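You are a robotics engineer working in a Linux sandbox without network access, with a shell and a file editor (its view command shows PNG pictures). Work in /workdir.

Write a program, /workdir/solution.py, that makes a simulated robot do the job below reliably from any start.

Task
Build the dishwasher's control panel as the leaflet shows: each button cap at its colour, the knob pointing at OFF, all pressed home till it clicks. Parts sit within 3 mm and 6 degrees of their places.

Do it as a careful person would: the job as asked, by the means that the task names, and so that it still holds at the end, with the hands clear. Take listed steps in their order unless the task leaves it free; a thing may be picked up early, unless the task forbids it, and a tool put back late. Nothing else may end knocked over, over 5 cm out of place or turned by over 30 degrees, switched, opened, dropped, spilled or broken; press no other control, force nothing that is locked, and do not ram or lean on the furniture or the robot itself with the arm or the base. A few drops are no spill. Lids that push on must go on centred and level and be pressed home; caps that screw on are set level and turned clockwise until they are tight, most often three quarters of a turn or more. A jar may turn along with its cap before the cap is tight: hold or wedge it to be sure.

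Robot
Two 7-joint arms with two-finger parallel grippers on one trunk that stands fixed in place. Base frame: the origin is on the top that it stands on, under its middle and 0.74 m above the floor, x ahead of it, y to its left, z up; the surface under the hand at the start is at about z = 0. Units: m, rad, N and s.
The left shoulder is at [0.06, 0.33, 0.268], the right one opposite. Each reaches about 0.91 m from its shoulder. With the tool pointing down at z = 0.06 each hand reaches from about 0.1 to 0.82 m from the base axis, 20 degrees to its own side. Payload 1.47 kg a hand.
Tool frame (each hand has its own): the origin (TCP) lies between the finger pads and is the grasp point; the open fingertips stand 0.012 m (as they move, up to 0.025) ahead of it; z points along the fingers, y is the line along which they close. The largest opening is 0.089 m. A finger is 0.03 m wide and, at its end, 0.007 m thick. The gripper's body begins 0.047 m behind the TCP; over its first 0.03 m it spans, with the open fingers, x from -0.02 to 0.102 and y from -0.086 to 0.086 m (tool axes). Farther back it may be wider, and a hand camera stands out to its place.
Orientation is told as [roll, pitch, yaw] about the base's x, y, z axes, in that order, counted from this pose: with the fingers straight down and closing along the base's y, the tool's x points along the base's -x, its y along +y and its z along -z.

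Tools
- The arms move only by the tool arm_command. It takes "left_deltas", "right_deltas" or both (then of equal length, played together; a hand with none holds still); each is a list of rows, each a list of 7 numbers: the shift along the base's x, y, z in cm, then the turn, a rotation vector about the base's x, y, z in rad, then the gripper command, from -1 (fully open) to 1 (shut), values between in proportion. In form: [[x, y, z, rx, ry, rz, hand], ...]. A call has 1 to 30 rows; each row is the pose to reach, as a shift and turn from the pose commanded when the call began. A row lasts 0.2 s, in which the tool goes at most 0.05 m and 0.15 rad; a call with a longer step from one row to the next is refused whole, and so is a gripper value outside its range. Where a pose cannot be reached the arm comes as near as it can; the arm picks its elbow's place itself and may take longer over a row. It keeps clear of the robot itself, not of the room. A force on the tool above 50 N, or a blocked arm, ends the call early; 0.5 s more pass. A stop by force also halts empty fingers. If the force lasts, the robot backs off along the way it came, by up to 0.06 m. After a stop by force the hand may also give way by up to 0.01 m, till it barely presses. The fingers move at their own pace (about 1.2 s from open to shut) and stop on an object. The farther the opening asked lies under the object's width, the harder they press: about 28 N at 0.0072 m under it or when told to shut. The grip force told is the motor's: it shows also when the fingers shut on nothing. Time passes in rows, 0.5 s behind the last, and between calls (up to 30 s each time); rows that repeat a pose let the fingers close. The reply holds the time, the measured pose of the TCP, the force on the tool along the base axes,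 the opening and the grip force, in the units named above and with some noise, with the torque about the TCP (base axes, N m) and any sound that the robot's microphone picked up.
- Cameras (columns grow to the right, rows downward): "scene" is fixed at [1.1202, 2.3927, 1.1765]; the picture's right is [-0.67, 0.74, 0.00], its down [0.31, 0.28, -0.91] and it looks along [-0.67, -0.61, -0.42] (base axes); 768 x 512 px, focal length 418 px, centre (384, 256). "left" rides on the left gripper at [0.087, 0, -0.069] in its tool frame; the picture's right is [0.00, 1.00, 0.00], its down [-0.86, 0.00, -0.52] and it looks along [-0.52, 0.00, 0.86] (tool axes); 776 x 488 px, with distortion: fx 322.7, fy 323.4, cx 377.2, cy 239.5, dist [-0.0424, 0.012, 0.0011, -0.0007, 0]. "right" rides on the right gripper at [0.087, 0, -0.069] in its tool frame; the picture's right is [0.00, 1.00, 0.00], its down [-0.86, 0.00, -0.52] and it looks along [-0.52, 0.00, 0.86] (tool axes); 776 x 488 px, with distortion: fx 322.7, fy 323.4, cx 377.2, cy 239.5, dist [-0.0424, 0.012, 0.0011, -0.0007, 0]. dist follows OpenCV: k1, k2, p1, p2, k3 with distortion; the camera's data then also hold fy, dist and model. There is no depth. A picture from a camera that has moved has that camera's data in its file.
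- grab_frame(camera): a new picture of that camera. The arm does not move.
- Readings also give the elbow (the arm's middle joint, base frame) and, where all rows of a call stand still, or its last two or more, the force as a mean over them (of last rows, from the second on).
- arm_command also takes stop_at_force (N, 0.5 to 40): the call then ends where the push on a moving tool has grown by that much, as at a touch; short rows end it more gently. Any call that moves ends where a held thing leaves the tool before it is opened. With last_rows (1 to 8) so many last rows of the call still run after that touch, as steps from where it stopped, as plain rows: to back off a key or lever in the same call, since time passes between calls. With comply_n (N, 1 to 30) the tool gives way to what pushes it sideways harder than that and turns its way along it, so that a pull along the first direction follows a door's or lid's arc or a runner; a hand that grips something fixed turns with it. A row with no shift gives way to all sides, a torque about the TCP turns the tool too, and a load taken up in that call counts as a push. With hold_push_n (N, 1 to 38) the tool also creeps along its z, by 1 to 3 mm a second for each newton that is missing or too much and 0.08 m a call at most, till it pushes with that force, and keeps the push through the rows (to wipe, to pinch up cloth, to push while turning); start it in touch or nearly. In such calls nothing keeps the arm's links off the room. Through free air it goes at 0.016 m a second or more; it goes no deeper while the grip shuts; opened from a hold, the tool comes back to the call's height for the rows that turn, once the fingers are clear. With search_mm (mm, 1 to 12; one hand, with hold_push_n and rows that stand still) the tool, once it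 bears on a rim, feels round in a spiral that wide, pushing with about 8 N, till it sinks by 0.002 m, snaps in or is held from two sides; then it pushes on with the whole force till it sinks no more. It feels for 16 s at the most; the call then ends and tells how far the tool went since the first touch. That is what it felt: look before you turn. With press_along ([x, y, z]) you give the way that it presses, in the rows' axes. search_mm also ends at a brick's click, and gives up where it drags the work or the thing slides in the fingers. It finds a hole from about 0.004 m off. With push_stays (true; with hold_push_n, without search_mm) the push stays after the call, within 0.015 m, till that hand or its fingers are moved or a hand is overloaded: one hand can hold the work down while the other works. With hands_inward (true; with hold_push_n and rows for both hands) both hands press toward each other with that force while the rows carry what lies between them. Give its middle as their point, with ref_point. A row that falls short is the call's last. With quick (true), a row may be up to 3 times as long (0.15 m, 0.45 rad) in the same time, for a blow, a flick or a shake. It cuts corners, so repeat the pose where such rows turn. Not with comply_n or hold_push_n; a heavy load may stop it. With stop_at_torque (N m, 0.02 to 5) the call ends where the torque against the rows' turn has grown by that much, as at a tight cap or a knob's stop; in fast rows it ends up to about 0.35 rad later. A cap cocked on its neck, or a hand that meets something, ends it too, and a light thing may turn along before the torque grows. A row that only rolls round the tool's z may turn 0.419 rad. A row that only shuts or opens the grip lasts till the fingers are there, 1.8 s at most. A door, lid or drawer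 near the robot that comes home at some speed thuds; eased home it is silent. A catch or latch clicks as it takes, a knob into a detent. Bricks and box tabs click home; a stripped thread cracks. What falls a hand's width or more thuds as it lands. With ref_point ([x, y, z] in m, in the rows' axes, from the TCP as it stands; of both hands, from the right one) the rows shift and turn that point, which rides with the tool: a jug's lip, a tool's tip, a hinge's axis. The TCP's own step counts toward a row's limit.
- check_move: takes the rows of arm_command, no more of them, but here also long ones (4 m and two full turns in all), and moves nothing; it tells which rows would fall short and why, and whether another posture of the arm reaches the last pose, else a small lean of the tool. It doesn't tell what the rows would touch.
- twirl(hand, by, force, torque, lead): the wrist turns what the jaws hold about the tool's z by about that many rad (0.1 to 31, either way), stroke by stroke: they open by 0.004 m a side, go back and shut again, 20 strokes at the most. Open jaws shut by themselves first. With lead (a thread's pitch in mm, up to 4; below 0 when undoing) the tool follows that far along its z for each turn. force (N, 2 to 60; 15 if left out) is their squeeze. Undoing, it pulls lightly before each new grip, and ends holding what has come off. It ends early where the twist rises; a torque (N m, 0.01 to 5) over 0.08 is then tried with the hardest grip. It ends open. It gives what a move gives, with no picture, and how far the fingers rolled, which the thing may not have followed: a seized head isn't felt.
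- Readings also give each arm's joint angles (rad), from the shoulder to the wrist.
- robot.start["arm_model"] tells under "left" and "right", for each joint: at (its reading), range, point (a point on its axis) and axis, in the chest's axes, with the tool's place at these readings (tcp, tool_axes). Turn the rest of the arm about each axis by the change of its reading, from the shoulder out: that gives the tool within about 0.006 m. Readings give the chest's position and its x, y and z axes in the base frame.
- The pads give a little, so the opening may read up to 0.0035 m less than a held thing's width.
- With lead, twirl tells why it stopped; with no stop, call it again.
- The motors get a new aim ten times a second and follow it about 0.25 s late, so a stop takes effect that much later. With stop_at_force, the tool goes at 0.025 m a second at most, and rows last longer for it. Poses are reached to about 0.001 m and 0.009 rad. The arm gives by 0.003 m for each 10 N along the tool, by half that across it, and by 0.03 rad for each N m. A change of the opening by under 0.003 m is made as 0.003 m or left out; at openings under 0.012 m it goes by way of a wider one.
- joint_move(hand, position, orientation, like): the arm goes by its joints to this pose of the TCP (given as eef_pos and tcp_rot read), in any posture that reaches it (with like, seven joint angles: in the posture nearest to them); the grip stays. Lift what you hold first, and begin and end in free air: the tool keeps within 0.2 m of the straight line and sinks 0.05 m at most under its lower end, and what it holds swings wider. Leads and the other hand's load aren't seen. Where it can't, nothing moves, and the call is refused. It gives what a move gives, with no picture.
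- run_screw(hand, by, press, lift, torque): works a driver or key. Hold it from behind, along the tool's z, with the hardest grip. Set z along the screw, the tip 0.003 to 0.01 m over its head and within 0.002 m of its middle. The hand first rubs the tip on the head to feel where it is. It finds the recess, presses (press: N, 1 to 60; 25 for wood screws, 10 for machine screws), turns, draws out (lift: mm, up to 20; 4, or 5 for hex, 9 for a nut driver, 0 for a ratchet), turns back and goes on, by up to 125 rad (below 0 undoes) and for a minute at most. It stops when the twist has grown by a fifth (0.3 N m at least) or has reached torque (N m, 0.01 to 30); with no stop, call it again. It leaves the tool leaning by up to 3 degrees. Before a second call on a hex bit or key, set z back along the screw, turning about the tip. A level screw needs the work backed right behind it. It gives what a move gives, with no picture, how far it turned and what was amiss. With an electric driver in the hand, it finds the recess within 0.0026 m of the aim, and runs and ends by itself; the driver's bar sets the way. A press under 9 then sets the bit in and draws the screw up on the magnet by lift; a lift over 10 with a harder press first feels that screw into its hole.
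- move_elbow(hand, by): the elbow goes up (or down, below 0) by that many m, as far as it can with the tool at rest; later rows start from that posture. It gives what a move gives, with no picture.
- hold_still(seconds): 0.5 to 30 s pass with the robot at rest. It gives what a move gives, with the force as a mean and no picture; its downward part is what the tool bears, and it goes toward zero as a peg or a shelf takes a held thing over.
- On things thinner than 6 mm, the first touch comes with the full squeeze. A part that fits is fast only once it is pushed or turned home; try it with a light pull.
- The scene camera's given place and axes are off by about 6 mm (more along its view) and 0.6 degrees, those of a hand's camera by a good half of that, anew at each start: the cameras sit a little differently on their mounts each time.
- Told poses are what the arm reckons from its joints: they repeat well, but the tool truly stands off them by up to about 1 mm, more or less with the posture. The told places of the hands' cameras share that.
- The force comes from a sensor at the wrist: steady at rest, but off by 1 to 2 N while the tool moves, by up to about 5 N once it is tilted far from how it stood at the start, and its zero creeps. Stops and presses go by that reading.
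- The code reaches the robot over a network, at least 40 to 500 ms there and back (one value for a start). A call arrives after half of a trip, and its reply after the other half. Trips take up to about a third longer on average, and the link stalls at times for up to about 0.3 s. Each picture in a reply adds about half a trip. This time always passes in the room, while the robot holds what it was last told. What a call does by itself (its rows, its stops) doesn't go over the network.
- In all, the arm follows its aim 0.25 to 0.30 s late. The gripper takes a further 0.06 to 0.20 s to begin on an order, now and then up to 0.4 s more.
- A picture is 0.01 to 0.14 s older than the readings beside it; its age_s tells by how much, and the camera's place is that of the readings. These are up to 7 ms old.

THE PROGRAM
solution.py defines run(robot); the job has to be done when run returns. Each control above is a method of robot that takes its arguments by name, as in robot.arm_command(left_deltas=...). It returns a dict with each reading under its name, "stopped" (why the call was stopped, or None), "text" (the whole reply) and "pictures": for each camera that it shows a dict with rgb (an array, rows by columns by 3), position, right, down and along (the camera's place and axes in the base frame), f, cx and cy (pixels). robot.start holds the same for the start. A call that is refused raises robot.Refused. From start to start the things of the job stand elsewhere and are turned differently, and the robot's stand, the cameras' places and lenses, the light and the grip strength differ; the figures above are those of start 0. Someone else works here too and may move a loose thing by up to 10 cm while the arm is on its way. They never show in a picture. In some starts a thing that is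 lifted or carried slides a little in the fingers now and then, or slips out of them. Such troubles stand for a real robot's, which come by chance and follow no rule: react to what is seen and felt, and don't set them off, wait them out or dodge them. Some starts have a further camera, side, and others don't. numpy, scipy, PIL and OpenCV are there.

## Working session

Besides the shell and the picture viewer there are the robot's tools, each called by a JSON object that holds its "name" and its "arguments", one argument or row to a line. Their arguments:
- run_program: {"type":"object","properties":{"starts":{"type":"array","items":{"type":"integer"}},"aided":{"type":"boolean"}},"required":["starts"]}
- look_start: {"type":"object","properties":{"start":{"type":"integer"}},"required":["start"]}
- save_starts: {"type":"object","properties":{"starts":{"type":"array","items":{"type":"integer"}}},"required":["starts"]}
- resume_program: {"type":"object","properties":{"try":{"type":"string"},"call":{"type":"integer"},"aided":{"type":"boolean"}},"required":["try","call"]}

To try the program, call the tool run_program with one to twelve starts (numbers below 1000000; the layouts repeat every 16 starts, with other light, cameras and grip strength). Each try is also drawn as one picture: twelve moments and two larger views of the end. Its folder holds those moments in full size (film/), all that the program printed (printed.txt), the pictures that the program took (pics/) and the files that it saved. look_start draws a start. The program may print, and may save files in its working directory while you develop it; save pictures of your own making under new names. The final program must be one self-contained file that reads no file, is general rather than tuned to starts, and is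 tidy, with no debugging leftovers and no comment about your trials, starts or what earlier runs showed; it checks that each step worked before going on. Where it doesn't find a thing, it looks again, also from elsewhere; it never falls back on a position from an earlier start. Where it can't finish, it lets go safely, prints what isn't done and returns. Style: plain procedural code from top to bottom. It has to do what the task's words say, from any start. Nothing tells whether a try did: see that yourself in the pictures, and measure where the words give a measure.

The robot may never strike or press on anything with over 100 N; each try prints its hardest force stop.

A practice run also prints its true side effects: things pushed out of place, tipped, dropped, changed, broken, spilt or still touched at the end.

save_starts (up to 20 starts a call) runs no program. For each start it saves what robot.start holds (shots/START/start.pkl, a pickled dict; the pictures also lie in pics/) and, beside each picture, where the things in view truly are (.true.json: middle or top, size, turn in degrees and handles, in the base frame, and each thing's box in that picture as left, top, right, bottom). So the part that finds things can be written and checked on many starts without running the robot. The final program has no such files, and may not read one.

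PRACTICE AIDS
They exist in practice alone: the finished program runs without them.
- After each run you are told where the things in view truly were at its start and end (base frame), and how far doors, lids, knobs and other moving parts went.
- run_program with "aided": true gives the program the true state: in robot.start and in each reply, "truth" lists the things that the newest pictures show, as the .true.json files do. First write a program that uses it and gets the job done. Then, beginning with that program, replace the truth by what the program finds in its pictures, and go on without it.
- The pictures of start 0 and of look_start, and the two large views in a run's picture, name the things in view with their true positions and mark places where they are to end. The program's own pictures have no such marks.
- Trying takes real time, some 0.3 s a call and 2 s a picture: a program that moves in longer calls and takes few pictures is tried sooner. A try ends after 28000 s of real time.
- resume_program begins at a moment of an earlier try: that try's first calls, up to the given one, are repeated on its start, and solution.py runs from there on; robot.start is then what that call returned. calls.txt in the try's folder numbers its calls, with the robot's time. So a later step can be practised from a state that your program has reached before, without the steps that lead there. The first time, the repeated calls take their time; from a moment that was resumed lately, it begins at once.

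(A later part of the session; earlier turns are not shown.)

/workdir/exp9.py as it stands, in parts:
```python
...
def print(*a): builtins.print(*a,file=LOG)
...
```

```bash
cd /workdir && sed -n 760,1200p main.py
```

```text
def at_carry_height(place, turn):
    return np.array([*place[:2], SCENE["sheet"] + CARRY_HEIGHT + tip_drop(turn)])


def rise_to_carry_height(robot):
    above = at_carry_height(ARM["place"], ARM["turn"])
    return ARM["place"][2] > above[2] - 0.003 or move(robot, above, step=0.02)


def travel(robot, place, turn):
    """Goes over everything to the point above this place; False if it was stopped."""
    return rise_to_carry_height(robot) and move(robot, np.maximum(at_carry_height(place, turn), place), turn)


def touch_down(robot, depth, force):
    """Goes straight down till the force is felt; False if it never was."""
    return not move(robot, ARM["place"] - depth * UP, step=0.002, stop_at_force=force)


def push_down(robot, force):
    """Pushes on something firm. The aim slants toward the shoulder, which the arm's give turns into a plumb push."""
    outward = np.r_[ARM["place"][:2] - SHOULDER, 0]
    reach = np.linalg.norm(outward)
    way = -UP - np.interp(reach, [0.36, 0.59], [0.55, 0.42]) * outward / reach
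    move(robot, ARM["place"] + 0.035 * way, step=0.0022, stop_at_force=force)


def get_ready(robot):
    """Parks the right hand high up and brings the left one over the sheet."""
    place = tool_place("right")
    for target, turn in (((*place[:2], max(place[2], 0.4)), tool_axes("right")),
                         ((0.53, -0.14, 0.47), tool_turn(np.pi - 0.35, 0))):
        rows = straight_rows(np.array(target) - tool_place("right"), tool_axes("right"), turn, FULL_OPENING, 0.04)
        note(robot.arm_command(right_deltas=rows))
    ARM.update(place=np.array([0.45, 0.25, 0.27]), turn=tool_turn(0, 0.3), opening=FULL_OPENING)
    note(robot.joint_move(hand="left", position=ARM["place"].tolist(), orientation=[0, 0.3, np.pi],
                          like=[0.2, -0.3, 0, 2.3, 0, 0.9, 0.2]))


# ---------------------------------------------------------------- picking up

def grip_yaws(name, pose):
    """The yaws at which the hand can grip a part, the usual one first."""
    square, along_case = wrap(pose[3], np.pi), wrap(WORK["pose"][3], np.pi)
    if name in LONG or name == "knob":
        turn = wrap(WORK["pose"][3] - pose[3])
        usual = min((square - np.pi, square, square + np.pi), key=lambda yaw: max(abs(yaw), abs(wrap(yaw + turn))))
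        return [usual] + [usual + change for change in (-0.4, -0.2, 0.2, 0.4) if name == "knob"]
    if np.ndim(PARTS[name]["size"]):
        bases = (square, along_case) if is_raised(pose) else (square,)
        return [yaw for base in bases for yaw in (base, base - np.copysign(np.pi / 2, base))]
    return (along_case if is_raised(pose) else facing(pose)) + 0.4 * np.array([0, 1, -1, 2, -2, 3, -3, 4, -4])


def crowding(tips, yaw, span):
    """A cost for how far the open fingers, which grow thicker upward, would run into things on their way down."""
    x, y, z = np.meshgrid(np.linspace(-0.015, 0.015, 9), np.linspace(-1, 1, 21), [0, 0.008, 0.016, 0.024])
    points = np.c_[x.ravel(), (y * (span / 2 + 0.007 + 0.3 * z)).ravel(), z.ravel()]
    tight = np.clip(1 - room_at(placed(points, (*tips, yaw))) / 0.0015, 0, 1)
    return 3 * tight.max() + 150 * np.mean(tight * (1.15 - np.abs(y.ravel())))


def pad_offset(name, lean, shift):
    """How far the middle of the pads lies from the part. A leaning hand takes it nearer to their low corner."""
    to_corner = 0.025 * abs(lean) if PARTS[name]["top"] <= 12 else 0.015 * max(abs(lean) - 0.3, 0)
    return np.clip(shift + np.sign(lean) * to_corner, -0.01, 0.01)


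def plan_grip(name, pose, rank):
    """The best way to grip a part, or a lesser one.

    Gives the hand's yaw and lean, its shift along the pads, the part's width between them and the play at each side.
    """
    part, yaws, plans = PARTS[name], grip_yaws(name, pose), []
    along, width, tips = MM * np.array(part["grip"])
    point = placed([along, 0, tips], pose)
    plays = (0.008, 0.005, 0.0025)[min(rank + is_raised(pose), 2):]
    for yaw in yaws:
        askew = np.abs([np.sin(yaw - pose[3]), np.cos(yaw - pose[3])]) if np.ndim(part["size"]) else (0, 1)
        across = np.dot(askew, (MM * np.ravel(part["size"])[0], width))
        helps = np.cos(yaw - bearing_of(point))
        lean = np.clip(lean_for(point) / max(helps, 0.05), -0.55, 0.95)
        effort = abs(yaw - yaws[0]) + 4 * askew[0] * askew[1] + abs(lean) + 20 * abs(lean_for(point) - lean * helps)
        for shift in (0,) if name in LONG else (0, -0.01, 0.01):
            middle = point + rotation(yaw) @ (pad_offset(name, lean, shift), 0, 0)
            cost, play = min((crowding(middle, yaw, across + 2 * play) - 50 * play, play) for play in plays)
            plans.append((effort + 70 * abs(shift) + cost, yaw, lean, shift, across, play))
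    return sorted(plans)[rank // 2 % len(plans)][1:]


def grip_pose(name, pose, yaw, lean, shift=0.0):
    """The tool's place and axes for gripping a part, and the place above it from which the hand goes down."""
    along, _, tips = MM * np.array(PARTS[name]["grip"])
    tilt = rotation(*pose[3:]) @ rotation(pose[3]).T
    turn = tilt @ tool_turn(yaw, lean)
    offset = (pad_offset(name, lean, shift), 0, 0.015 * abs(np.sin(lean)))
    place = placed([along, 0, tips], pose) + tilt @ rotation(yaw) @ offset - FINGERTIP * turn[:, 2]
    return place, turn, place + 0.035 * tilt[:, 2]


def holding():
    return abs(ARM["reply"]["left_opening"] - ARM["width"]) < 0.0025


def empty_handed():
    return ARM["opening"] > 0 or ARM["reply"]["left_opening"] < 0.004


def hold_of(pose, place, turn):
    """A part's origin and axes in the tool's frame."""
    return turn.T @ (pose[:3] - place), turn.T @ rotation(*pose[3:])


def held_pose(hold, place, turn):
    yaw, pitch, _ = Rotation.from_matrix(turn @ hold[1]).as_euler("ZYX")
    return np.array([*(place + turn @ hold[0]), yaw, pitch])


def tool_for(hold, pose):
    """The tool's place and axes that bring the held part to a pose."""
    turn = rotation(*pose[3:]) @ hold[1].T
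    return pose[:3] - turn @ hold[0], turn


def close_in(robot, name, pose, rank, just_found):
    """Hovers over a part and measures it from there. Gives its pose and the plan of the grip, or None if it is gone."""
    for _ in range(3):
        yaw, lean, shift, width, play = plan_grip(name, pose, rank)
        _, turn, hover = grip_pose(name, pose, yaw, lean, shift)
        rise_to_carry_height(robot)
        ARM.update(opening=width + 2 * play, width=width)
        travel(robot, hover, turn)
        move(robot, hover, step=0.025)
        seen, share = measure(take_view(robot), name, pose)
        agrees = share > 0.3 and np.linalg.norm(seen[:2] - pose[:2]) < 0.005 and abs(wrap(seen[3] - pose[3])) < 0.15
        if agrees or just_found:
            seen, is_box = seen if agrees else pose.copy(), np.ndim(PARTS[name]["size"]) > 0
            yaw += is_box * wrap(seen[3] - pose[3])
            if name not in ONE_WAY_ROUND:
                seen[3] = yaw + is_box * wrap(seen[3] - yaw, np.pi)
            return seen, (yaw, lean, shift)
        if share <= 0.3:
            break
        pose = seen
    return None


def grip(robot, name, pose, plan):
    """Grips a part from the hover and lifts it. Gives how it is held, or None if the fingers didn't get it."""
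    place, turn, hover = grip_pose(name, pose, *plan)
    settle(robot, hover, turn)
    move(robot, place, step=0.005, stop_at_force=5)
    spare_depth = np.clip(PARTS[name]["top"] - PARTS[name]["grip"][2] - 7, 3, 9)
    if tool_place()[2] - place[2] > MM * spare_depth:
        return None
    wide = ARM["opening"]
    set_opening(robot, 0)
    if not holding():
        set_opening(robot, wide)
        return None
    origin, axes = hold_of(pose, tool_place(), turn)
    move(robot, ARM["place"] + 0.02 * UP, step=0.005)
    if holding():
        rise_to_carry_height(robot)
    return origin * (1, 0, 1), axes


def claim(name):
    """Takes the nearest loose part of this kind off the list, and gives its pose."""
    index = [i for i, (kind, _) in enumerate(SCENE["loose"]) if kind == name]
    if not index:
        return None
    return SCENE["loose"].pop(min(index, key=lambda i: np.linalg.norm(SCENE["loose"][i][1][:2] - SHOULDER)))[1]


def find(robot, name, near):
    """Looks for a part. Gives its stance and pose, or None."""
    rise_to_carry_height(robot)
    if name in SMALL:
        return find_small(robot, name, near)
    pose = find_askew(robot, name, near) if name in SCENE["fallen"] else None
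    pose = find_long(robot, name, near) if pose is None else pose
    return None if pose is None else (name, pose)


def pick_up(robot, name, stance, pose):
    """Picks up a part so that it can be put in; one of unknown stance is first looked for near this pose.

    A part that isn't upright, or can only be gripped awkwardly, goes by way of the bench.
    Gives how it is held, or None.
    """
    misses = 0
    for _ in range(16):
        is_lost = stance is None
        if is_lost:
            found = find(robot, name, pose)
            if found is None:
                return None
            stance, pose = found
        aim = close_in(robot, stance, pose, misses, is_lost and (name in SMALL or name in SCENE["fallen"]))
        hold = aim and grip(robot, stance, *aim)
        if not hold:
            stance, misses = None, misses + bool(aim)
            if misses == MAX_MISSES:
                return None
            continue
        (pose, (yaw, lean, shift)), misses = aim, 0
        awkward = (shift or abs(lean) > MAX_LEAN or (name != "knob" and abs(np.sin(pose[3] - yaw)) > 0.03)
                   or (is_raised(pose) and name in SCENE["fallen"]))
        if holding() and (name in LONG or (stance == name and not awkward)):
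            return hold
        pose, kept = put_aside(robot, name, stance, hold)
        if not kept:
            stance = None
        elif stance != name and abs(wrap(pose[3])) < 0.2:
            tip_over(robot, stance, pose)
            stance = None
    return None


# ---------------------------------------------------------------- putting down

def let_go(robot):
    set_opening(robot, min(ARM["width"] + 0.008, FULL_OPENING))
    move(robot, ARM["place"] + 0.04 * UP, step=0.01)


def bench_spot():
    """A free spot where the circuit board lay, far enough out for the hand to lean."""
    def merit(spot):
        return min(room_at(spot[None])[0], 0.09) - 0.3 * abs(np.linalg.norm(spot[:2] - SHOULDER) - 0.54)

    spots = MM * np.array([(x, y, 0) for x in range(-140, 141, 10) for y in (-15, 0, 15)])
    return max(placed(spots, SCENE["homes"]["circuit board"]), key=merit)


def put_aside(robot, name, stance, hold):
    """Stands what is in the fingers on the sheet: a long part where it lay, a small one on the bench, squared up.

    Gives where the part is, and False if it slipped, so that it can only be near there.
    """
    pose = held_pose(hold, ARM["place"], ARM["turn"])
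    kept = holding()
    if not empty_handed():
        yaw = yaw_of(ARM["turn"])
        squared = np.clip(wrap(yaw - pose[3]), -1.65, 1.65) if stance != "knob" else 0.0
        pose = SCENE["homes"][name] if name in LONG else np.array([*bench_spot(), pose[3] + squared - yaw, 0])
        place, turn = tool_for(hold, pose)
        if travel(robot, place, turn) and move(robot, place + 0.015 * UP, step=0.015, stop_at_force=5):
            touch_down(robot, 0.025, 3)
        pose, kept = held_pose(hold, tool_place(), ARM["turn"]), kept and holding()
        let_go(robot)
    if not kept:
        SCENE["fallen"].add(name)
    return np.array([*pose[:2], SCENE["sheet"], pose[3], 0]), kept


def tip_over(robot, stance, pose):
    """Turns a part on the bench about the line along which the fingers close, till it drops onto its near face."""
    length, width = MM * np.broadcast_to(PARTS[stance]["size"], 2)
    height = MM * PARTS[stance]["height"]
    angle = min(np.arctan2(length, height) + 0.32, 1.54)
    turns = [tool_turn(pose[3], lean) for lean in (TIPPING_LEAN - angle, TIPPING_LEAN)]
    middles = height / 2, (length * np.sin(angle) + height * np.cos(angle)) / 2
    # Where between the pads the part has to sit for the fingertips to clear the sheet both before and after.
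    x, z = np.linalg.solve([-turn[2, [0, 2]] for turn in turns],
                           [tip_drop(turn) + 0.002 - middle for turn, middle in zip(turns, middles)])
    start, end = [pose[:3] + middle * UP - turn @ (x, 0, z) for turn, middle in zip(turns, middles)]
    ARM.update(opening=width + 0.012, width=width)
    travel(robot, start, turns[0])
    settle(robot, start + 0.035 * UP, step=0.025)
    move(robot, start, step=0.005, stop_at_force=5)
    set_opening(robot, 0)
    if holding() and move(robot, start + 0.025 * UP, step=0.008) and move(robot, end + 0.02 * UP, turns[1]):
        touch_down(robot, 0.025, 2)
    let_go(robot)


# ---------------------------------------------------------------- putting in

def check_hold(view, name, hold):
    """Measures anew how a part sits in the fingers, in which it may have slid down or turned."""
    pose = held_pose(hold, view["tcp"], view["tool"])
    model = PARTS[name]["bare" if name == "stem" else "model"]
    slack, reach = ((0.002, 0, 0.002, 0, 0.03), 12) if name in LONG else ((0, 0, 0.002, 0, 0), 6)
    fits = [fit([view], model, pose - (0, 0, MM * slide, 0, 0), slack, reach) for slide in np.arange(4) * reach / 3]
    seen, share = max(fits, key=lambda result: result[1] + 0.05 * (result is fits[0]))
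    if name in LONG:
        has_slid = share > 0.3 and (np.linalg.norm(seen[:3] - pose[:3]) > 0.0015 or abs(seen[4] - pose[4]) > 0.01)
    else:
        has_slid = share > 0.5 and 0.0015 < pose[2] - seen[2] < 0.007
    pose = seen if has_slid else pose
    if name == "knob":
        pose[3] = pointer_yaw(view, pose)
    return hold_of(pose, view["tcp"], view["tool"]) if has_slid or name in ONE_WAY_ROUND else hold


def lower_into_place(robot, name, x, hold):
    """Carries the held part to its place and lowers it. Gives whether it rests there, and how it is held."""
    leeway = MM * PARTS[name]["seat"][1]
    place, turn = tool_for(hold, place_on_work(name, x))
    if name in LONG:
        across = rotation(WORK["pose"][3])[:, 1]
        place = place + 0.12 * np.sign(across @ (ARM["place"] - place) + 1e-6) * across
    if not travel(robot, place, turn) or not holding():
        return False, hold
    view = take_view(robot)
    hold = check_hold(view, name, hold)
    if not track_work(view):
        return False, hold
    for attempt, nudge in enumerate(NUDGES):
        place, turn = tool_for(hold, place_on_work(name, x, nudge))
        if name in LONG and attempt == 0:
            travel(robot, place, turn)
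        if not holding() or not move(robot, place + HOVER * UP, turn, step=0.015) or not holding():
            break
        view = take_view(robot)
        hold = check_hold(view, name, hold)
        if name not in LONG:
            track_work(view)
        place, turn = tool_for(hold, place_on_work(name, x, nudge))
        if not settle(robot, place + HOVER * UP, turn) or not holding():
            break
        WORK["views"] = []
        touch_down(robot, HOVER + 0.008, 3)
        if holding() and tool_place()[2] - place[2] > leeway / 2:
            touch_down(robot, tool_place()[2] - place[2] + 0.006, 7)
        if not holding() or ARM["clicked"] or tool_place()[2] - place[2] < leeway:
            return holding(), hold
        move(robot, np.array([*ARM["place"][:2], place[2] + HOVER]), step=0.008)
    return False, hold


def press_home(robot, name, x):
    """Feels a part's top with the shut fingers and presses till it clicks; False if it doesn't sit right."""
    part, pose = PARTS[name], place_on_work(name, x)
    top = placed(MM * np.array([part["grip"][0], 0, part["top"]]), pose)
    place, turn = top + FINGERTIP * UP, tool_turn(wrap(pose[3], np.pi), 0)
    rise_to_carry_height(robot)
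    ARM["opening"] = 0
    travel(robot, place, turn)
    settle(robot, place + 0.012 * UP, turn, step=0.015)
    WORK["views"] = []
    done = touch_down(robot, 0.018, 3) and abs(tool_place()[2] - place[2]) < 0.0035
    if done and part["clicks"]:
        for force in (22, 40, 40):
            if not ARM["clicked"]:
                push_down(robot, force)
        done = ARM["clicked"]
    move(robot, ARM["place"] + 0.02 * UP, step=0.01)
    return done


def look_in_place(robot, name, x):
    """The pose of a part that stands at or near its place, or None."""
    pose = place_on_work(name, x)
    place, turn, _ = grip_pose(name, pose, wrap(pose[3], np.pi), 0)
    rise_to_carry_height(robot)
    set_opening(robot, 0.06)
    travel(robot, place, turn)
    view = take_view(robot)
    if name not in LONG:
        track_work(view)
    pose, share = measure(view, name, place_on_work(name, x), reach=12)
    return pose if share > 0.25 else None


def points_at_off(pose, degrees):
    return pose is not None and abs(wrap(pose[3] - WORK["pose"][3])) < np.radians(degrees)


def fit_part(robot, name, x):
    """One step of the leaflet; False if it can't be done."""
    if name == "front" and not locate_work(robot):
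        return False
    pose = claim(name)
    stance = None if pose is None else name
    for _ in range(6):
        hold = pick_up(robot, name, stance, pose)
        if not hold:
            return False
        # Not every stance can be told by eye: a fallen part that won't go home is turned over.
        doubtful = name in SCENE["fallen"] and name in SMALL and PARTS[name]["clicks"]
        stance = name + " upside down" if doubtful else name
        ARM["clicked"] = False
        rests, hold = lower_into_place(robot, name, x, hold)
        if rests:
            let_go(robot)
            pose = look_in_place(robot, name, x) if name == "knob" else None
            if name == "knob" and not points_at_off(pose, 3.5):
                stance = name
            elif press_home(robot, name, x):
                return name != "knob" or points_at_off(look_in_place(robot, name, x), 6)
            else:
                pose = look_in_place(robot, name, x)
            kept = pose is not None
        else:
            pose, kept = put_aside(robot, name, name, hold)
            if kept and not locate_work(robot):
                return False
        stance = stance if kept else None
    return False


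def build(robot, steps):
    """Works through the steps, taking each one off the list once it is done."""
    while steps and fit_part(robot, *steps[0]):
        name, x = steps.pop(0)
        WORK["solids"] += [corners + MM * np.array([x, 0, PARTS[name]["seat"][0]]) for corners in PARTS[name]["model"]]
        if name in LONG:
            WORK["cover"] = name


def withdraw(robot):
    """Sets down anything still in the fingers and lifts the open hand clear."""
    if not empty_handed():
        touch_down(robot, ARM["place"][2] - tip_drop(ARM["turn"]) - SCENE["sheet"], 3)
        let_go(robot)
    rise_to_carry_height(robot)
    ARM["opening"] = FULL_OPENING
    move(robot, ARM["place"] + 0.1 * UP)


def run(robot):
    SCENE.update(mount=np.zeros(6), sheet=0.005, fallen=set())
    note(robot.start)
    steps = None
    try:
        get_ready(robot)
        steps = survey(robot)
        build(robot, steps)
    except robot.Refused as refusal:
        print("A move was refused:", refusal)
    if steps is None:
        print("Not done: nothing has been assembled.")
        return
    withdraw(robot)
    print("Not done: %s." % ", ".join(name for name, _ in steps) if steps else "The control panel is built.")
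```

```bash
cd /workdir && cp solution.py solution_hooked_last.py && cp main.py solution.py && python3 -c "import ast;ast.parse(open('solution.py').read())" && grep -nE "open\(|pickle|truth|\.json|np\.load|imread|import " solution.py
```

```text
8:import cv2
9:import numpy as np
10:from scipy.optimize import least_squares
11:from scipy.spatial.transform import Rotation
```

{"name": "run_program", "arguments": {
  "starts": [97,98,99,100,101,102,103,104,105,106,107,108]
}}

```text
start 97: the simulator could not run this start; take another

start 98: the program ran to its end; ended at 532 s after 419 calls; force stops 0; side effects: none; picture: runs/025_start98/film.png
truly, at the start (base frame, m): panel case middle [0.53, 0.185, 0.027], turned 180.0 degrees; circuit board middle [0.53, 0.305, 0.019], turned 180.0 degrees; light guide middle [0.815, 0.24, 0.023], turned 180.0 degrees; button stem middle [0.75, 0.16, 0.026], turned 180.0 degrees; button stem middle [0.795, 0.16, 0.026], turned 180.0 degrees; button stem middle [0.84, 0.16, 0.026], turned 180.0 degrees; dial shaft middle [0.305, 0.16, 0.027], turned 180.0 degrees; relay middle [0.76, 0.31, 0.018], turned 180.0 degrees; relay middle [0.81, 0.31, 0.018], turned 180.0 degrees; buzzer middle [0.76, 0.24, 0.017], turned 180.0 degrees; panel front middle [0.53, 0.055, 0.022], turned 180.0 degrees; green button cap middle [0.315, 0.31, 0.015], turned 180.0 degrees; programme knob middle [0.28, 0.235, 0.018], turned 180.0 degrees; control panel leaflet middle [0.573, -0.162, 0.133], turned -175.0 degrees; control panel board middle [0.53, 0.18, 0.009], turned 180.0 degrees
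truly, at the end (base frame, m): panel case middle [0.531, 0.186, 0.027], turned 180.0 degrees; circuit board middle [0.531, 0.186, 0.031], turned -180.0 degrees; light guide middle [0.517, 0.186, 0.037], turned -180.0 degrees; panel front middle [0.531, 0.186, 0.053], turned -180.0 degrees; red button cap middle [0.487, 0.186, 0.056], turned -180.0 degrees; yellow button cap middle [0.46, 0.186, 0.056], turned 162.0 degrees; green button cap middle [0.433, 0.186, 0.056], turned 180.0 degrees; programme knob middle [0.399, 0.186, 0.058], turned 180.0 degrees; control panel board middle [0.53, 0.18, 0.009], turned -180.0 degrees; control panel leaflet middle [0.573, -0.162, 0.133], turned -175.0 degrees
The control panel is built.

start 99: the program ran to its end; ended at 573 s after 426 calls; force stops 0; side effects: none; picture: runs/025_start99/film.png
truly, at the start (base frame, m): panel case middle [0.53, 0.185, 0.027], turned -180.0 degrees; circuit board middle [0.53, 0.305, 0.019], turned -180.0 degrees; light guide middle [0.815, 0.24, 0.023], turned -180.0 degrees; button stem middle [0.75, 0.16, 0.026], turned -180.0 degrees; button stem middle [0.795, 0.16, 0.026], turned -180.0 degrees; button stem middle [0.84, 0.16, 0.026], turned -180.0 degrees; dial shaft middle [0.305, 0.16, 0.027], turned -180.0 degrees; relay middle [0.76, 0.31, 0.018], turned -180.0 degrees; relay middle [0.81, 0.31, 0.018], turned -180.0 degrees; buzzer middle [0.76, 0.24, 0.017], turned -180.0 degrees; panel front middle [0.53, 0.055, 0.022], turned -180.0 degrees; red button cap middle [0.263, 0.31, 0.015], turned -180.0 degrees; green button cap middle [0.315, 0.31, 0.015], turned -180.0 degrees; programme knob middle [0.28, 0.235, 0.018], turned -180.0 degrees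; control panel leaflet middle [0.558, -0.168, 0.133], turned -175.0 degrees; control panel board middle [0.53, 0.18, 0.009], turned -180.0 degrees
truly, at the end (base frame, m): panel case middle [0.531, 0.185, 0.027], turned -180.0 degrees; circuit board middle [0.53, 0.185, 0.031], turned 180.0 degrees; light guide middle [0.516, 0.186, 0.037], turned 180.0 degrees; panel front middle [0.531, 0.185, 0.053], turned 180.0 degrees; red button cap middle [0.487, 0.185, 0.056], turned 180.0 degrees; yellow button cap middle [0.46, 0.186, 0.056], turned 180.0 degrees; green button cap middle [0.433, 0.186, 0.056], turned -180.0 degrees; programme knob middle [0.399, 0.186, 0.058], turned -180.0 degrees; control panel board middle [0.53, 0.18, 0.009], turned -180.0 degrees; control panel leaflet middle [0.558, -0.168, 0.133], turned -175.0 degrees
The control panel is built.

start 100: the program ran to its end; ended at 601 s after 431 calls; force stops 0; side effects: none; picture: runs/025_start100/film.png
truly, at the start (base frame, m): panel case middle [0.53, 0.185, 0.027], turned 180.0 degrees; circuit board middle [0.53, 0.305, 0.019], turned 180.0 degrees; light guide middle [0.815, 0.24, 0.023], turned 180.0 degrees; button stem middle [0.75, 0.16, 0.026], turned 180.0 degrees; button stem middle [0.795, 0.16, 0.026], turned 180.0 degrees; button stem middle [0.84, 0.16, 0.026], turned 180.0 degrees; dial shaft middle [0.305, 0.16, 0.027], turned 180.0 degrees; relay middle [0.76, 0.31, 0.018], turned 180.0 degrees; relay middle [0.81, 0.31, 0.018], turned 180.0 degrees; buzzer middle [0.76, 0.24, 0.017], turned 180.0 degrees; panel front middle [0.53, 0.055, 0.022], turned 180.0 degrees; red button cap middle [0.263, 0.31, 0.015], turned 180.0 degrees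; yellow button cap middle [0.211, 0.31, 0.015], turned 180.0 degrees; green button cap middle [0.315, 0.31, 0.015], turned 180.0 degrees; programme knob middle [0.28, 0.235, 0.018], turned 180.0 degrees; control panel leaflet middle [0.616, -0.165, 0.133], turned 173.0 degrees
truly, at the end (base frame, m): panel case middle [0.532, 0.184, 0.027], turned -180.0 degrees; circuit board middle [0.531, 0.184, 0.031], turned -180.0 degrees; light guide middle [0.517, 0.183, 0.037], turned -180.0 degrees; panel front middle [0.532, 0.184, 0.053], turned -180.0 degrees; red button cap middle [0.488, 0.184, 0.056], turned -179.0 degrees; yellow button cap middle [0.461, 0.184, 0.056], turned -180.0 degrees; green button cap middle [0.434, 0.184, 0.056], turned -179.0 degrees; programme knob middle [0.4, 0.184, 0.058], turned -178.0 degrees; control panel board middle [0.53, 0.18, 0.009], turned -180.0 degrees; control panel leaflet middle [0.616, -0.165, 0.133], turned 173.0 degrees
The control panel is built.

start 101: the program ran to its end; ended at 602 s after 438 calls; force stops 0; side effects: none; picture: runs/025_start101/film.png
truly, at the start (base frame, m): panel case middle [0.53, 0.185, 0.027], turned -180.0 degrees; circuit board middle [0.53, 0.305, 0.019], turned -180.0 degrees; light guide middle [0.815, 0.24, 0.023], turned -180.0 degrees; button stem middle [0.75, 0.16, 0.026], turned -180.0 degrees; button stem middle [0.795, 0.16, 0.026], turned -180.0 degrees; button stem middle [0.84, 0.16, 0.026], turned -180.0 degrees; relay middle [0.76, 0.31, 0.018], turned -180.0 degrees; relay middle [0.81, 0.31, 0.018], turned -180.0 degrees; buzzer middle [0.76, 0.24, 0.017], turned -180.0 degrees; panel front middle [0.53, 0.055, 0.022], turned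 -180.0 degrees; green button cap middle [0.315, 0.31, 0.015], turned -180.0 degrees; programme knob middle [0.28, 0.235, 0.018], turned -180.0 degrees; control panel leaflet middle [0.572, -0.149, 0.133], turned 177.0 degrees; control panel board middle [0.53, 0.18, 0.009], turned -180.0 degrees
truly, at the end (base frame, m): panel case middle [0.531, 0.185, 0.027], turned -180.0 degrees; light guide middle [0.517, 0.185, 0.037], turned -179.0 degrees; panel front middle [0.531, 0.185, 0.053], turned -180.0 degrees; red button cap middle [0.487, 0.185, 0.056], turned -180.0 degrees; yellow button cap middle [0.46, 0.185, 0.056], turned 179.0 degrees; green button cap middle [0.433, 0.185, 0.056], turned -179.0 degrees; programme knob middle [0.399, 0.185, 0.058], turned 180.0 degrees; control panel board middle [0.53, 0.18, 0.009], turned -180.0 degrees; control panel leaflet middle [0.572, -0.149, 0.133], turned 177.0 degrees
The control panel is built.

start 102: the program ran to its end; ended at 626 s after 437 calls; force stops 0; side effects: none; picture: runs/025_start102/film.png
truly, at the start (base frame, m): panel case middle [0.53, 0.185, 0.027], turned 180.0 degrees; circuit board middle [0.53, 0.305, 0.019], turned 180.0 degrees; light guide middle [0.815, 0.24, 0.023], turned 180.0 degrees; button stem middle [0.75, 0.16, 0.026], turned 180.0 degrees; button stem middle [0.795, 0.16, 0.026], turned 180.0 degrees; button stem middle [0.84, 0.16, 0.026], turned 180.0 degrees; dial shaft middle [0.305, 0.16, 0.027], turned 180.0 degrees; relay middle [0.76, 0.31, 0.018], turned 180.0 degrees; relay middle [0.81, 0.31, 0.018], turned 180.0 degrees; buzzer middle [0.76, 0.24, 0.017], turned 180.0 degrees; panel front middle [0.53, 0.055, 0.022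], turned 180.0 degrees; red button cap middle [0.263, 0.31, 0.015], turned 180.0 degrees; yellow button cap middle [0.211, 0.31, 0.015], turned 180.0 degrees; green button cap middle [0.315, 0.31, 0.015], turned 180.0 degrees; programme knob middle [0.28, 0.235, 0.018], turned 180.0 degrees; control panel leaflet middle [0.651, -0.156, 0.133], turned 173.0 degrees
truly, at the end (base frame, m): panel case middle [0.535, 0.186, 0.027], turned 180.0 degrees; light guide middle [0.521, 0.186, 0.037], turned 179.0 degrees; panel front middle [0.535, 0.186, 0.053], turned 180.0 degrees; red button cap middle [0.491, 0.186, 0.056], turned 180.0 degrees; yellow button cap middle [0.464, 0.186, 0.056], turned -180.0 degrees; green button cap middle [0.437, 0.186, 0.056], turned 180.0 degrees; programme knob middle [0.403, 0.186, 0.058], turned -180.0 degrees; control panel board middle [0.53, 0.18, 0.009], turned 180.0 degrees; control panel leaflet middle [0.651, -0.156, 0.133], turned 173.0 degrees
The control panel is built.

start 103: the program ran to its end; ended at 579 s after 421 calls; force stops 0; side effects: none; picture: runs/025_start103/film.png
truly, at the start (base frame, m): panel case middle [0.53, 0.185, 0.027], turned 180.0 degrees; circuit board middle [0.53, 0.305, 0.019], turned 180.0 degrees; light guide middle [0.815, 0.24, 0.023], turned 180.0 degrees; button stem middle [0.75, 0.16, 0.026], turned 180.0 degrees; button stem middle [0.795, 0.16, 0.026], turned 180.0 degrees; button stem middle [0.84, 0.16, 0.026], turned 180.0 degrees; dial shaft middle [0.305, 0.16, 0.027], turned 180.0 degrees; relay middle [0.76, 0.31, 0.018], turned 180.0 degrees; relay middle [0.81, 0.31, 0.018], turned 180.0 degrees; buzzer middle [0.76, 0.24, 0.017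], turned 180.0 degrees; panel front middle [0.53, 0.055, 0.022], turned 180.0 degrees; red button cap middle [0.263, 0.31, 0.015], turned 180.0 degrees; yellow button cap middle [0.211, 0.31, 0.015], turned 180.0 degrees; green button cap middle [0.315, 0.31, 0.015], turned 180.0 degrees; programme knob middle [0.28, 0.235, 0.018], turned 180.0 degrees; control panel leaflet middle [0.566, -0.167, 0.133], turned 175.0 degrees
truly, at the end (base frame, m): panel case middle [0.532, 0.184, 0.027], turned -180.0 degrees; circuit board middle [0.532, 0.184, 0.031], turned 180.0 degrees; light guide middle [0.518, 0.184, 0.037], turned -180.0 degrees; panel front middle [0.532, 0.184, 0.053], turned -180.0 degrees; red button cap middle [0.488, 0.184, 0.056], turned 180.0 degrees; yellow button cap middle [0.461, 0.183, 0.056], turned -180.0 degrees; green button cap middle [0.434, 0.183, 0.056], turned 180.0 degrees; programme knob middle [0.4, 0.183, 0.058], turned 180.0 degrees; control panel board middle [0.53, 0.18, 0.009], turned 180.0 degrees; control panel leaflet middle [0.566, -0.167, 0.133], turned 175.0 degrees
The control panel is built.

start 104: the program ran to its end; ended at 619 s after 416 calls; force stops 0; side effects: none; picture: runs/025_start104/film.png
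truly, at the start (base frame, m): panel case middle [0.53, 0.185, 0.027], turned -180.0 degrees; circuit board middle [0.53, 0.305, 0.019], turned -180.0 degrees; light guide middle [0.815, 0.24, 0.023], turned -180.0 degrees; button stem middle [0.75, 0.16, 0.026], turned -180.0 degrees; button stem middle [0.795, 0.16, 0.026], turned -180.0 degrees; button stem middle [0.84, 0.16, 0.026], turned -180.0 degrees; dial shaft middle [0.305, 0.16, 0.027], turned -180.0 degrees; relay middle [0.76, 0.31, 0.018], turned -180.0 degrees; relay middle [0.81, 0.31, 0.018], turned -180.0 degrees; buzzer middle [0.76, 0.24, 0.017], turned -180.0 degrees; panel front middle [0.53, 0.055, 0.022], turned -180.0 degrees; red button cap middle [0.263, 0.31, 0.015], turned -180.0 degrees; yellow button cap middle [0.211, 0.31, 0.015], turned -180.0 degrees; green button cap middle [0.315, 0.31, 0.015], turned -180.0 degrees; programme knob middle [0.28, 0.235, 0.018], turned -180.0 degrees; control panel leaflet middle [0.587, -0.162, 0.133], turned -179.0 degrees
truly, at the end (base frame, m): panel case middle [0.534, 0.185, 0.027], turned 180.0 degrees; circuit board middle [0.533, 0.185, 0.031], turned 180.0 degrees; light guide middle [0.519, 0.185, 0.037], turned 180.0 degrees; panel front middle [0.534, 0.185, 0.053], turned 180.0 degrees; red button cap middle [0.49, 0.185, 0.056], turned 179.0 degrees; yellow button cap middle [0.463, 0.185, 0.056], turned 179.0 degrees; green button cap middle [0.436, 0.185, 0.056], turned 179.0 degrees; programme knob middle [0.402, 0.185, 0.058], turned -179.0 degrees; control panel board middle [0.53, 0.18, 0.009], turned -180.0 degrees; control panel leaflet middle [0.587, -0.162, 0.133], turned -179.0 degrees
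The control panel is built.

start 105: the program ran to its end; ended at 597 s after 419 calls; force stops 0; side effects: none; picture: runs/025_start105/film.png
truly, at the start (base frame, m): panel case middle [0.53, 0.185, 0.027], turned 180.0 degrees; circuit board middle [0.53, 0.305, 0.019], turned 180.0 degrees; light guide middle [0.815, 0.24, 0.023], turned 180.0 degrees; button stem middle [0.75, 0.16, 0.026], turned 180.0 degrees; button stem middle [0.795, 0.16, 0.026], turned 180.0 degrees; button stem middle [0.84, 0.16, 0.026], turned 180.0 degrees; dial shaft middle [0.305, 0.16, 0.027], turned 180.0 degrees; relay middle [0.76, 0.31, 0.018], turned 180.0 degrees; relay middle [0.81, 0.31, 0.018], turned 180.0 degrees; panel front middle [0.53, 0.055, 0.022], turned 180.0 degrees; red button cap middle [0.263, 0.31, 0.015], turned 180.0 degrees; green button cap middle [0.315, 0.31, 0.015], turned 180.0 degrees; programme knob middle [0.28, 0.235, 0.018], turned 180.0 degrees; control panel leaflet middle [0.576, -0.159, 0.133], turned -172.0 degrees; control panel board middle [0.53, 0.18, 0.009], turned 180.0 degrees; cleaning kit board middle [0.53, -0.04, -0.103], turned 180.0 degrees
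truly, at the end (base frame, m): panel case middle [0.534, 0.185, 0.027], turned 180.0 degrees; light guide middle [0.52, 0.185, 0.037], turned 179.0 degrees; panel front middle [0.534, 0.185, 0.053], turned 180.0 degrees; red button cap middle [0.49, 0.185, 0.056], turned 179.0 degrees; yellow button cap middle [0.463, 0.185, 0.056], turned 179.0 degrees; green button cap middle [0.436, 0.185, 0.056], turned 180.0 degrees; programme knob middle [0.402, 0.185, 0.058], turned -179.0 degrees; control panel board middle [0.53, 0.18, 0.009], turned -180.0 degrees; control panel leaflet middle [0.576, -0.159, 0.133], turned -172.0 degrees; cleaning kit board middle [0.53, -0.04, -0.103], turned 180.0 degrees
The control panel is built.

start 106: the program ran to its end; ended at 537 s after 410 calls; force stops 0; side effects: none; picture: runs/025_start106/film.png
truly, at the start (base frame, m): panel case middle [0.53, 0.185, 0.027], turned -180.0 degrees; circuit board middle [0.53, 0.305, 0.019], turned -180.0 degrees; light guide middle [0.815, 0.24, 0.023], turned -180.0 degrees; button stem middle [0.75, 0.16, 0.026], turned -180.0 degrees; button stem middle [0.795, 0.16, 0.026], turned -180.0 degrees; button stem middle [0.84, 0.16, 0.026], turned -180.0 degrees; dial shaft middle [0.305, 0.16, 0.027], turned -180.0 degrees; relay middle [0.76, 0.31, 0.018], turned -180.0 degrees; relay middle [0.81, 0.31, 0.018], turned -180.0 degrees; buzzer middle [0.76, 0.24, 0.017], turned -180.0 degrees; panel front middle [0.53, 0.055, 0.022], turned -180.0 degrees; red button cap middle [0.263, 0.31, 0.015], turned -180.0 degrees; yellow button cap middle [0.211, 0.31, 0.015], turned -180.0 degrees; green button cap middle [0.315, 0.31, 0.015], turned -180.0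 degrees; programme knob middle [0.28, 0.235, 0.018], turned -180.0 degrees; control panel leaflet middle [0.58, -0.166, 0.133], turned 171.0 degrees
truly, at the end (base frame, m): panel case middle [0.533, 0.185, 0.027], turned -180.0 degrees; circuit board middle [0.534, 0.184, 0.031], turned 180.0 degrees; light guide middle [0.52, 0.184, 0.037], turned 179.0 degrees; panel front middle [0.533, 0.185, 0.053], turned -180.0 degrees; red button cap middle [0.489, 0.184, 0.056], turned -180.0 degrees; yellow button cap middle [0.462, 0.184, 0.056], turned 180.0 degrees; green button cap middle [0.435, 0.184, 0.056], turned -180.0 degrees; programme knob middle [0.401, 0.184, 0.058], turned -179.0 degrees; control panel board middle [0.53, 0.18, 0.009], turned -180.0 degrees; control panel leaflet middle [0.58, -0.166, 0.133], turned 171.0 degrees
The control panel is built.

start 107: the program ran to its end; ended at 601 s after 413 calls; force stops 0; side effects: none; picture: runs/025_start107/film.png
truly, at the start (base frame, m): panel case middle [0.53, 0.185, 0.027], turned -180.0 degrees; circuit board middle [0.53, 0.305, 0.019], turned -180.0 degrees; light guide middle [0.815, 0.24, 0.023], turned -180.0 degrees; button stem middle [0.75, 0.16, 0.026], turned -180.0 degrees; button stem middle [0.795, 0.16, 0.026], turned -180.0 degrees; button stem middle [0.84, 0.16, 0.026], turned -180.0 degrees; dial shaft middle [0.305, 0.16, 0.027], turned -180.0 degrees; relay middle [0.76, 0.31, 0.018], turned -180.0 degrees; relay middle [0.81, 0.31, 0.018], turned -180.0 degrees; buzzer middle [0.76, 0.24, 0.017], turned -180.0 degrees; panel front middle [0.53, 0.055, 0.022], turned -180.0 degrees; green button cap middle [0.315, 0.31, 0.015], turned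 -180.0 degrees; programme knob middle [0.28, 0.235, 0.018], turned -180.0 degrees; control panel leaflet middle [0.638, -0.154, 0.133], turned 176.0 degrees; control panel board middle [0.53, 0.18, 0.009], turned -180.0 degrees
truly, at the end (base frame, m): panel case middle [0.534, 0.185, 0.027], turned -180.0 degrees; circuit board middle [0.533, 0.185, 0.031], turned -180.0 degrees; light guide middle [0.519, 0.185, 0.037], turned -180.0 degrees; relay middle [0.619, 0.185, 0.032], turned 179.0 degrees; panel front middle [0.534, 0.185, 0.053], turned -180.0 degrees; red button cap middle [0.49, 0.185, 0.056], turned -180.0 degrees; yellow button cap middle [0.463, 0.185, 0.056], turned 180.0 degrees; green button cap middle [0.436, 0.184, 0.056], turned -180.0 degrees; programme knob middle [0.402, 0.184, 0.058], turned -179.0 degrees; control panel board middle [0.53, 0.18, 0.009], turned -180.0 degrees; control panel leaflet middle [0.638, -0.154, 0.133], turned 176.0 degrees
The control panel is built.

start 108: the program ran to its end; ended at 605 s after 427 calls; force stops 0; side effects: none; picture: runs/025_start108/film.png
truly, at the start (base frame, m): panel case middle [0.53, 0.185, 0.027], turned 180.0 degrees; circuit board middle [0.53, 0.305, 0.019], turned 180.0 degrees; button stem middle [0.75, 0.16, 0.026], turned 180.0 degrees; button stem middle [0.795, 0.16, 0.026], turned 180.0 degrees; button stem middle [0.84, 0.16, 0.026], turned 180.0 degrees; dial shaft middle [0.305, 0.16, 0.027], turned 180.0 degrees; relay middle [0.76, 0.31, 0.018], turned 180.0 degrees; relay middle [0.81, 0.31, 0.018], turned 180.0 degrees; panel front middle [0.53, 0.055, 0.022], turned 180.0 degrees; green button cap middle [0.315, 0.31, 0.015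], turned 180.0 degrees; programme knob middle [0.28, 0.235, 0.018], turned 180.0 degrees; control panel leaflet middle [0.418, -0.154, 0.133], turned -178.0 degrees; control panel board middle [0.53, 0.18, 0.009], turned 180.0 degrees
truly, at the end (base frame, m): panel case middle [0.532, 0.184, 0.027], turned -180.0 degrees; circuit board middle [0.532, 0.184, 0.031], turned -180.0 degrees; light guide middle [0.518, 0.184, 0.037], turned -179.0 degrees; panel front middle [0.532, 0.184, 0.053], turned -180.0 degrees; red button cap middle [0.488, 0.184, 0.056], turned -180.0 degrees; yellow button cap middle [0.461, 0.184, 0.056], turned 180.0 degrees; green button cap middle [0.434, 0.184, 0.056], turned 180.0 degrees; programme knob middle [0.4, 0.184, 0.058], turned -178.0 degrees; control panel board middle [0.53, 0.18, 0.009], turned -180.0 degrees; control panel leaflet middle [0.418, -0.154, 0.133], turned -178.0 degrees
The control panel is built.
```

```bash
cd /workdir && cmp main.py solution.py && echo same && ls runs | tail -14 && ls runs/025_start98 && ls runs/025_start98/pics | head -80 && head -30 runs/025_start98/calls.txt && cat runs/025_start98/printed.txt
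```

```text
same
024_start92
024_start95
024_start96
025_start100
025_start101
025_start102
025_start103
025_start104
025_start105
025_start106
025_start107
025_start108
025_start98
025_start99
calls.txt
film
film.png
pics
printed.txt
solution.py
000_left.json
000_left.png
000_right.json
000_right.png
000_scene.json
000_scene.png
000_side.json
000_side.png
006_left.json
006_left.png
008_left.json
008_left.png
011_left.json
011_left.png
013_left.json
013_left.png
016_left.json
016_left.png
018_left.json
018_left.png
021_left.json
021_left.png
025_left.json
025_left.png
033_left.json
033_left.png
037_left.json
037_left.png
057_left.json
057_left.png
066_left.json
066_left.png
068_left.json
068_left.png
090_left.json
090_left.png
099_left.json
099_left.png
102_left.json
102_left.png
123_left.json
123_left.png
133_left.json
133_left.png
135_left.json
135_left.png
155_left.json
155_left.png
165_left.json
165_left.png
167_left.json
167_left.png
187_left.json
187_left.png
199_left.json
199_left.png
201_left.json
201_left.png
220_left.json
220_left.png
231_left.json
231_left.png
234_left.json
234_left.png
255_left.json
255_left.png
264_left.json
264_left.png
266_left.json
266_left.png
282_left.json
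282_left.png
293_left.json
293_left.png
295_left.json
295_left.png
308_left.json
308_left.png
310_left.json
310_left.png
1 1.2 s arm_command
2 2.9 s arm_command
3 6.2 s joint_move
4 7.2 s arm_command
5 7.2 s grab_frame
6 8.9 s arm_command
7 8.9 s grab_frame
8 11.6 s arm_command
9 11.6 s grab_frame
10 16.5 s arm_command
11 16.6 s grab_frame
12 19.6 s arm_command
13 19.6 s grab_frame
14 22.5 s arm_command
15 22.5 s grab_frame
16 25.4 s arm_command
17 25.4 s grab_frame
18 39.0 s arm_command
19 40.0 s arm_command
20 40.1 s grab_frame
21 41.0 s arm_command
22 43.2 s arm_command
23 44.6 s arm_command
24 46.2 s arm_command
25 47.4 s arm_command
26 48.2 s arm_command
27 48.2 s grab_frame
28 50.0 s arm_command
29 51.2 s arm_command
30 51.3 s grab_frame
The control panel is built.
```

View /workdir/runs/025_start108/film.png

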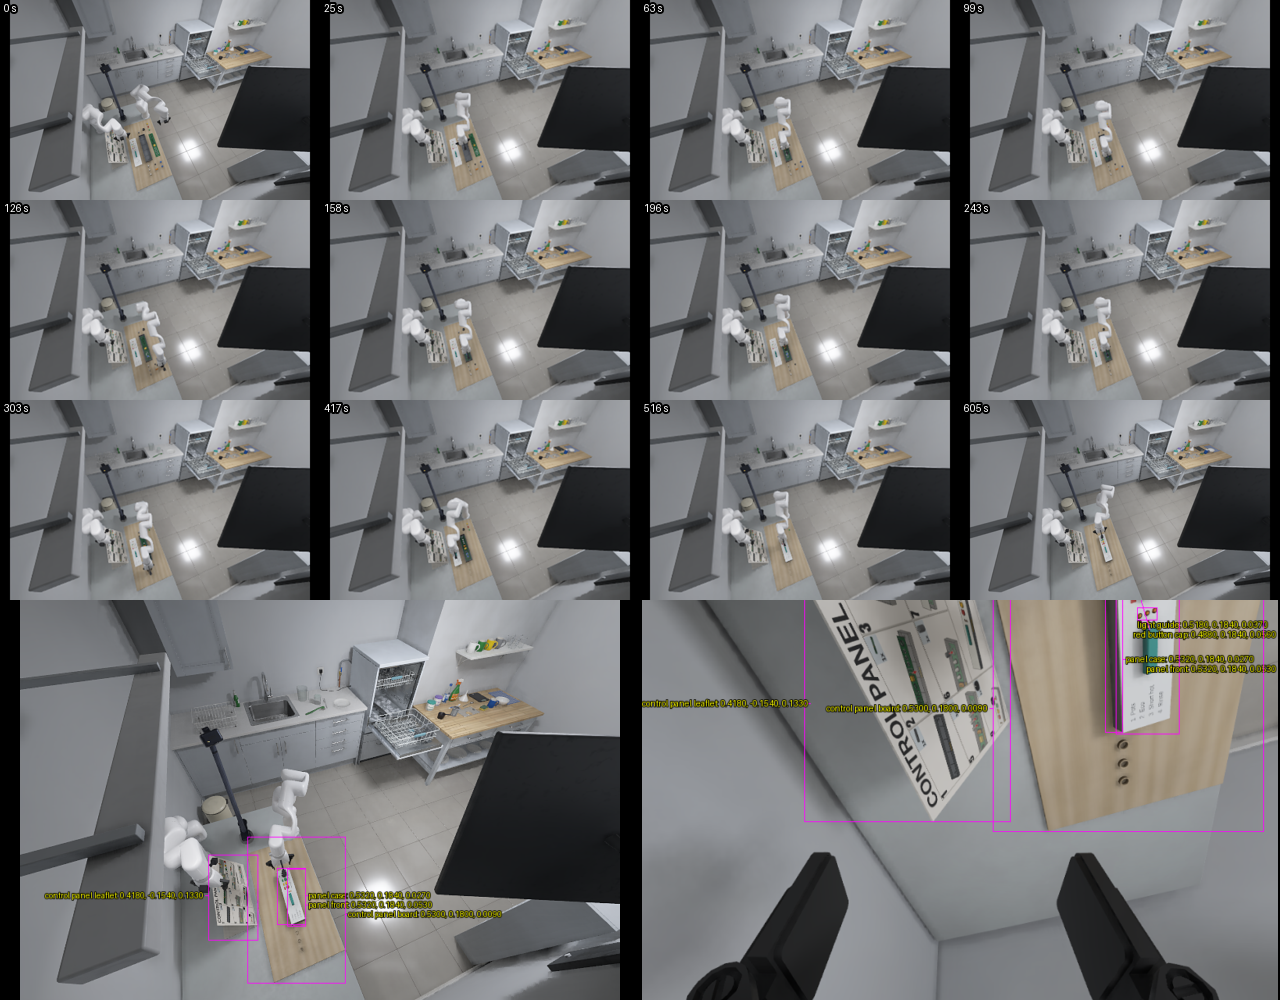

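```bash
cd /workdir && python3 - <<'E'
import glob,json,os,numpy as np
for d in sorted(glob.glob('runs/025_start*'),key=lambda s:int(s.split('start')[1])):
    fs=sorted(glob.glob(d+'/pics/*_left.json'))
    n=sum('grab_frame' in l for l in open(d+'/calls.txt'))
    out=[]
    for f in fs:
        j=json.load(open(f)); p=j.get('position')
        if p and 0.19<p[2]<0.225 and int(os.path.basename(f)[:3])>250: out.append((os.path.basename(f)[:3],np.round(p,2).tolist()))
    print(d,len(fs),n,os.path.basename(fs[-1]),out[:6])
E
```

```text
runs/025_start98 56 55 463_left.json [('264', [0.47, 0.19, 0.21]), ('266', [0.48, 0.19, 0.19]), ('308', [0.51, 0.19, 0.21]), ('310', [0.66, 0.19, 0.21])]
runs/025_start99 58 57 470_left.json [('277', [0.47, 0.19, 0.21]), ('329', [0.51, 0.19, 0.21]), ('331', [0.66, 0.18, 0.21])]
runs/025_start100 54 53 477_left.json [('261', [0.48, 0.19, 0.22]), ('264', [0.48, 0.19, 0.19]), ('312', [0.51, 0.19, 0.21]), ('314', [0.66, 0.19, 0.21])]
runs/025_start101 61 60 483_left.json [('254', [0.47, 0.19, 0.22]), ('256', [0.47, 0.19, 0.19]), ('294', [0.51, 0.19, 0.21]), ('296', [0.66, 0.19, 0.21])]
runs/025_start102 58 57 483_left.json [('272', [0.47, 0.19, 0.21]), ('320', [0.51, 0.19, 0.21]), ('322', [0.66, 0.19, 0.21])]
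runs/025_start103 54 53 466_left.json [('272', [0.47, 0.19, 0.22]), ('274', [0.47, 0.18, 0.19]), ('318', [0.51, 0.18, 0.21]), ('320', [0.66, 0.18, 0.21])]
runs/025_start104 54 53 461_left.json [('265', [0.47, 0.19, 0.21]), ('309', [0.51, 0.18, 0.21]), ('311', [0.66, 0.18, 0.21])]
runs/025_start105 54 53 464_left.json [('260', [0.48, 0.19, 0.22]), ('262', [0.47, 0.19, 0.19]), ('310', [0.51, 0.19, 0.21]), ('312', [0.66, 0.19, 0.21])]
runs/025_start106 54 53 454_left.json [('257', [0.47, 0.18, 0.21]), ('259', [0.48, 0.18, 0.19]), ('303', [0.51, 0.19, 0.21]), ('305', [0.66, 0.18, 0.21])]
runs/025_start107 57 56 459_left.json [('252', [0.47, 0.18, 0.22]), ('255', [0.47, 0.18, 0.19]), ('297', [0.51, 0.19, 0.21]), ('299', [0.66, 0.19, 0.21])]
runs/025_start108 58 57 473_left.json [('274', [0.47, 0.18, 0.22]), ('276', [0.47, 0.18, 0.19]), ('319', [0.51, 0.19, 0.21]), ('321', [0.66, 0.19, 0.21])]
```

```bash
cd /workdir && python3 - <<'E'
import glob,json,os,numpy as np,cv2
A=[];B=[]
for d in sorted(glob.glob('runs/025_start*'),key=lambda s:int(s.split('start')[1])):
    fs=sorted(glob.glob(d+'/pics/*_left.json'))
    P=[(f,json.load(open(f))['position']) for f in fs if int(os.path.basename(f)[:3])>280]
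    i=next(i for i,(f,p) in enumerate(P) if abs(p[0]-0.66)<0.012 and abs(p[2]-0.21)<0.012)
    a=cv2.imread(P[i-1][0][:-4]+'png')[0:400,280:480]; b=cv2.imread(P[i][0][:-4]+'png')[0:400,280:480]
    t=np.vstack([a,b]); cv2.putText(t,d.split('start')[1],(3,20),0,0.7,(0,0,255),2); A.append(t)
    l=cv2.imread(fs[-1][:-4]+'png')[20:400,230:530].copy(); cv2.putText(l,d.split('start')[1],(3,20),0,0.7,(0,0,255),2); B.append(l)
cv2.imwrite('final_inner_a.png',np.hstack(A[:6])); cv2.imwrite('final_inner_b.png',np.hstack(A[6:]))
B.append(np.zeros_like(B[0]))
cv2.imwrite('final_last.png',np.vstack([np.hstack(B[i:i+4]) for i in (0,4,8)]))
E
```

```text
(no output)
```

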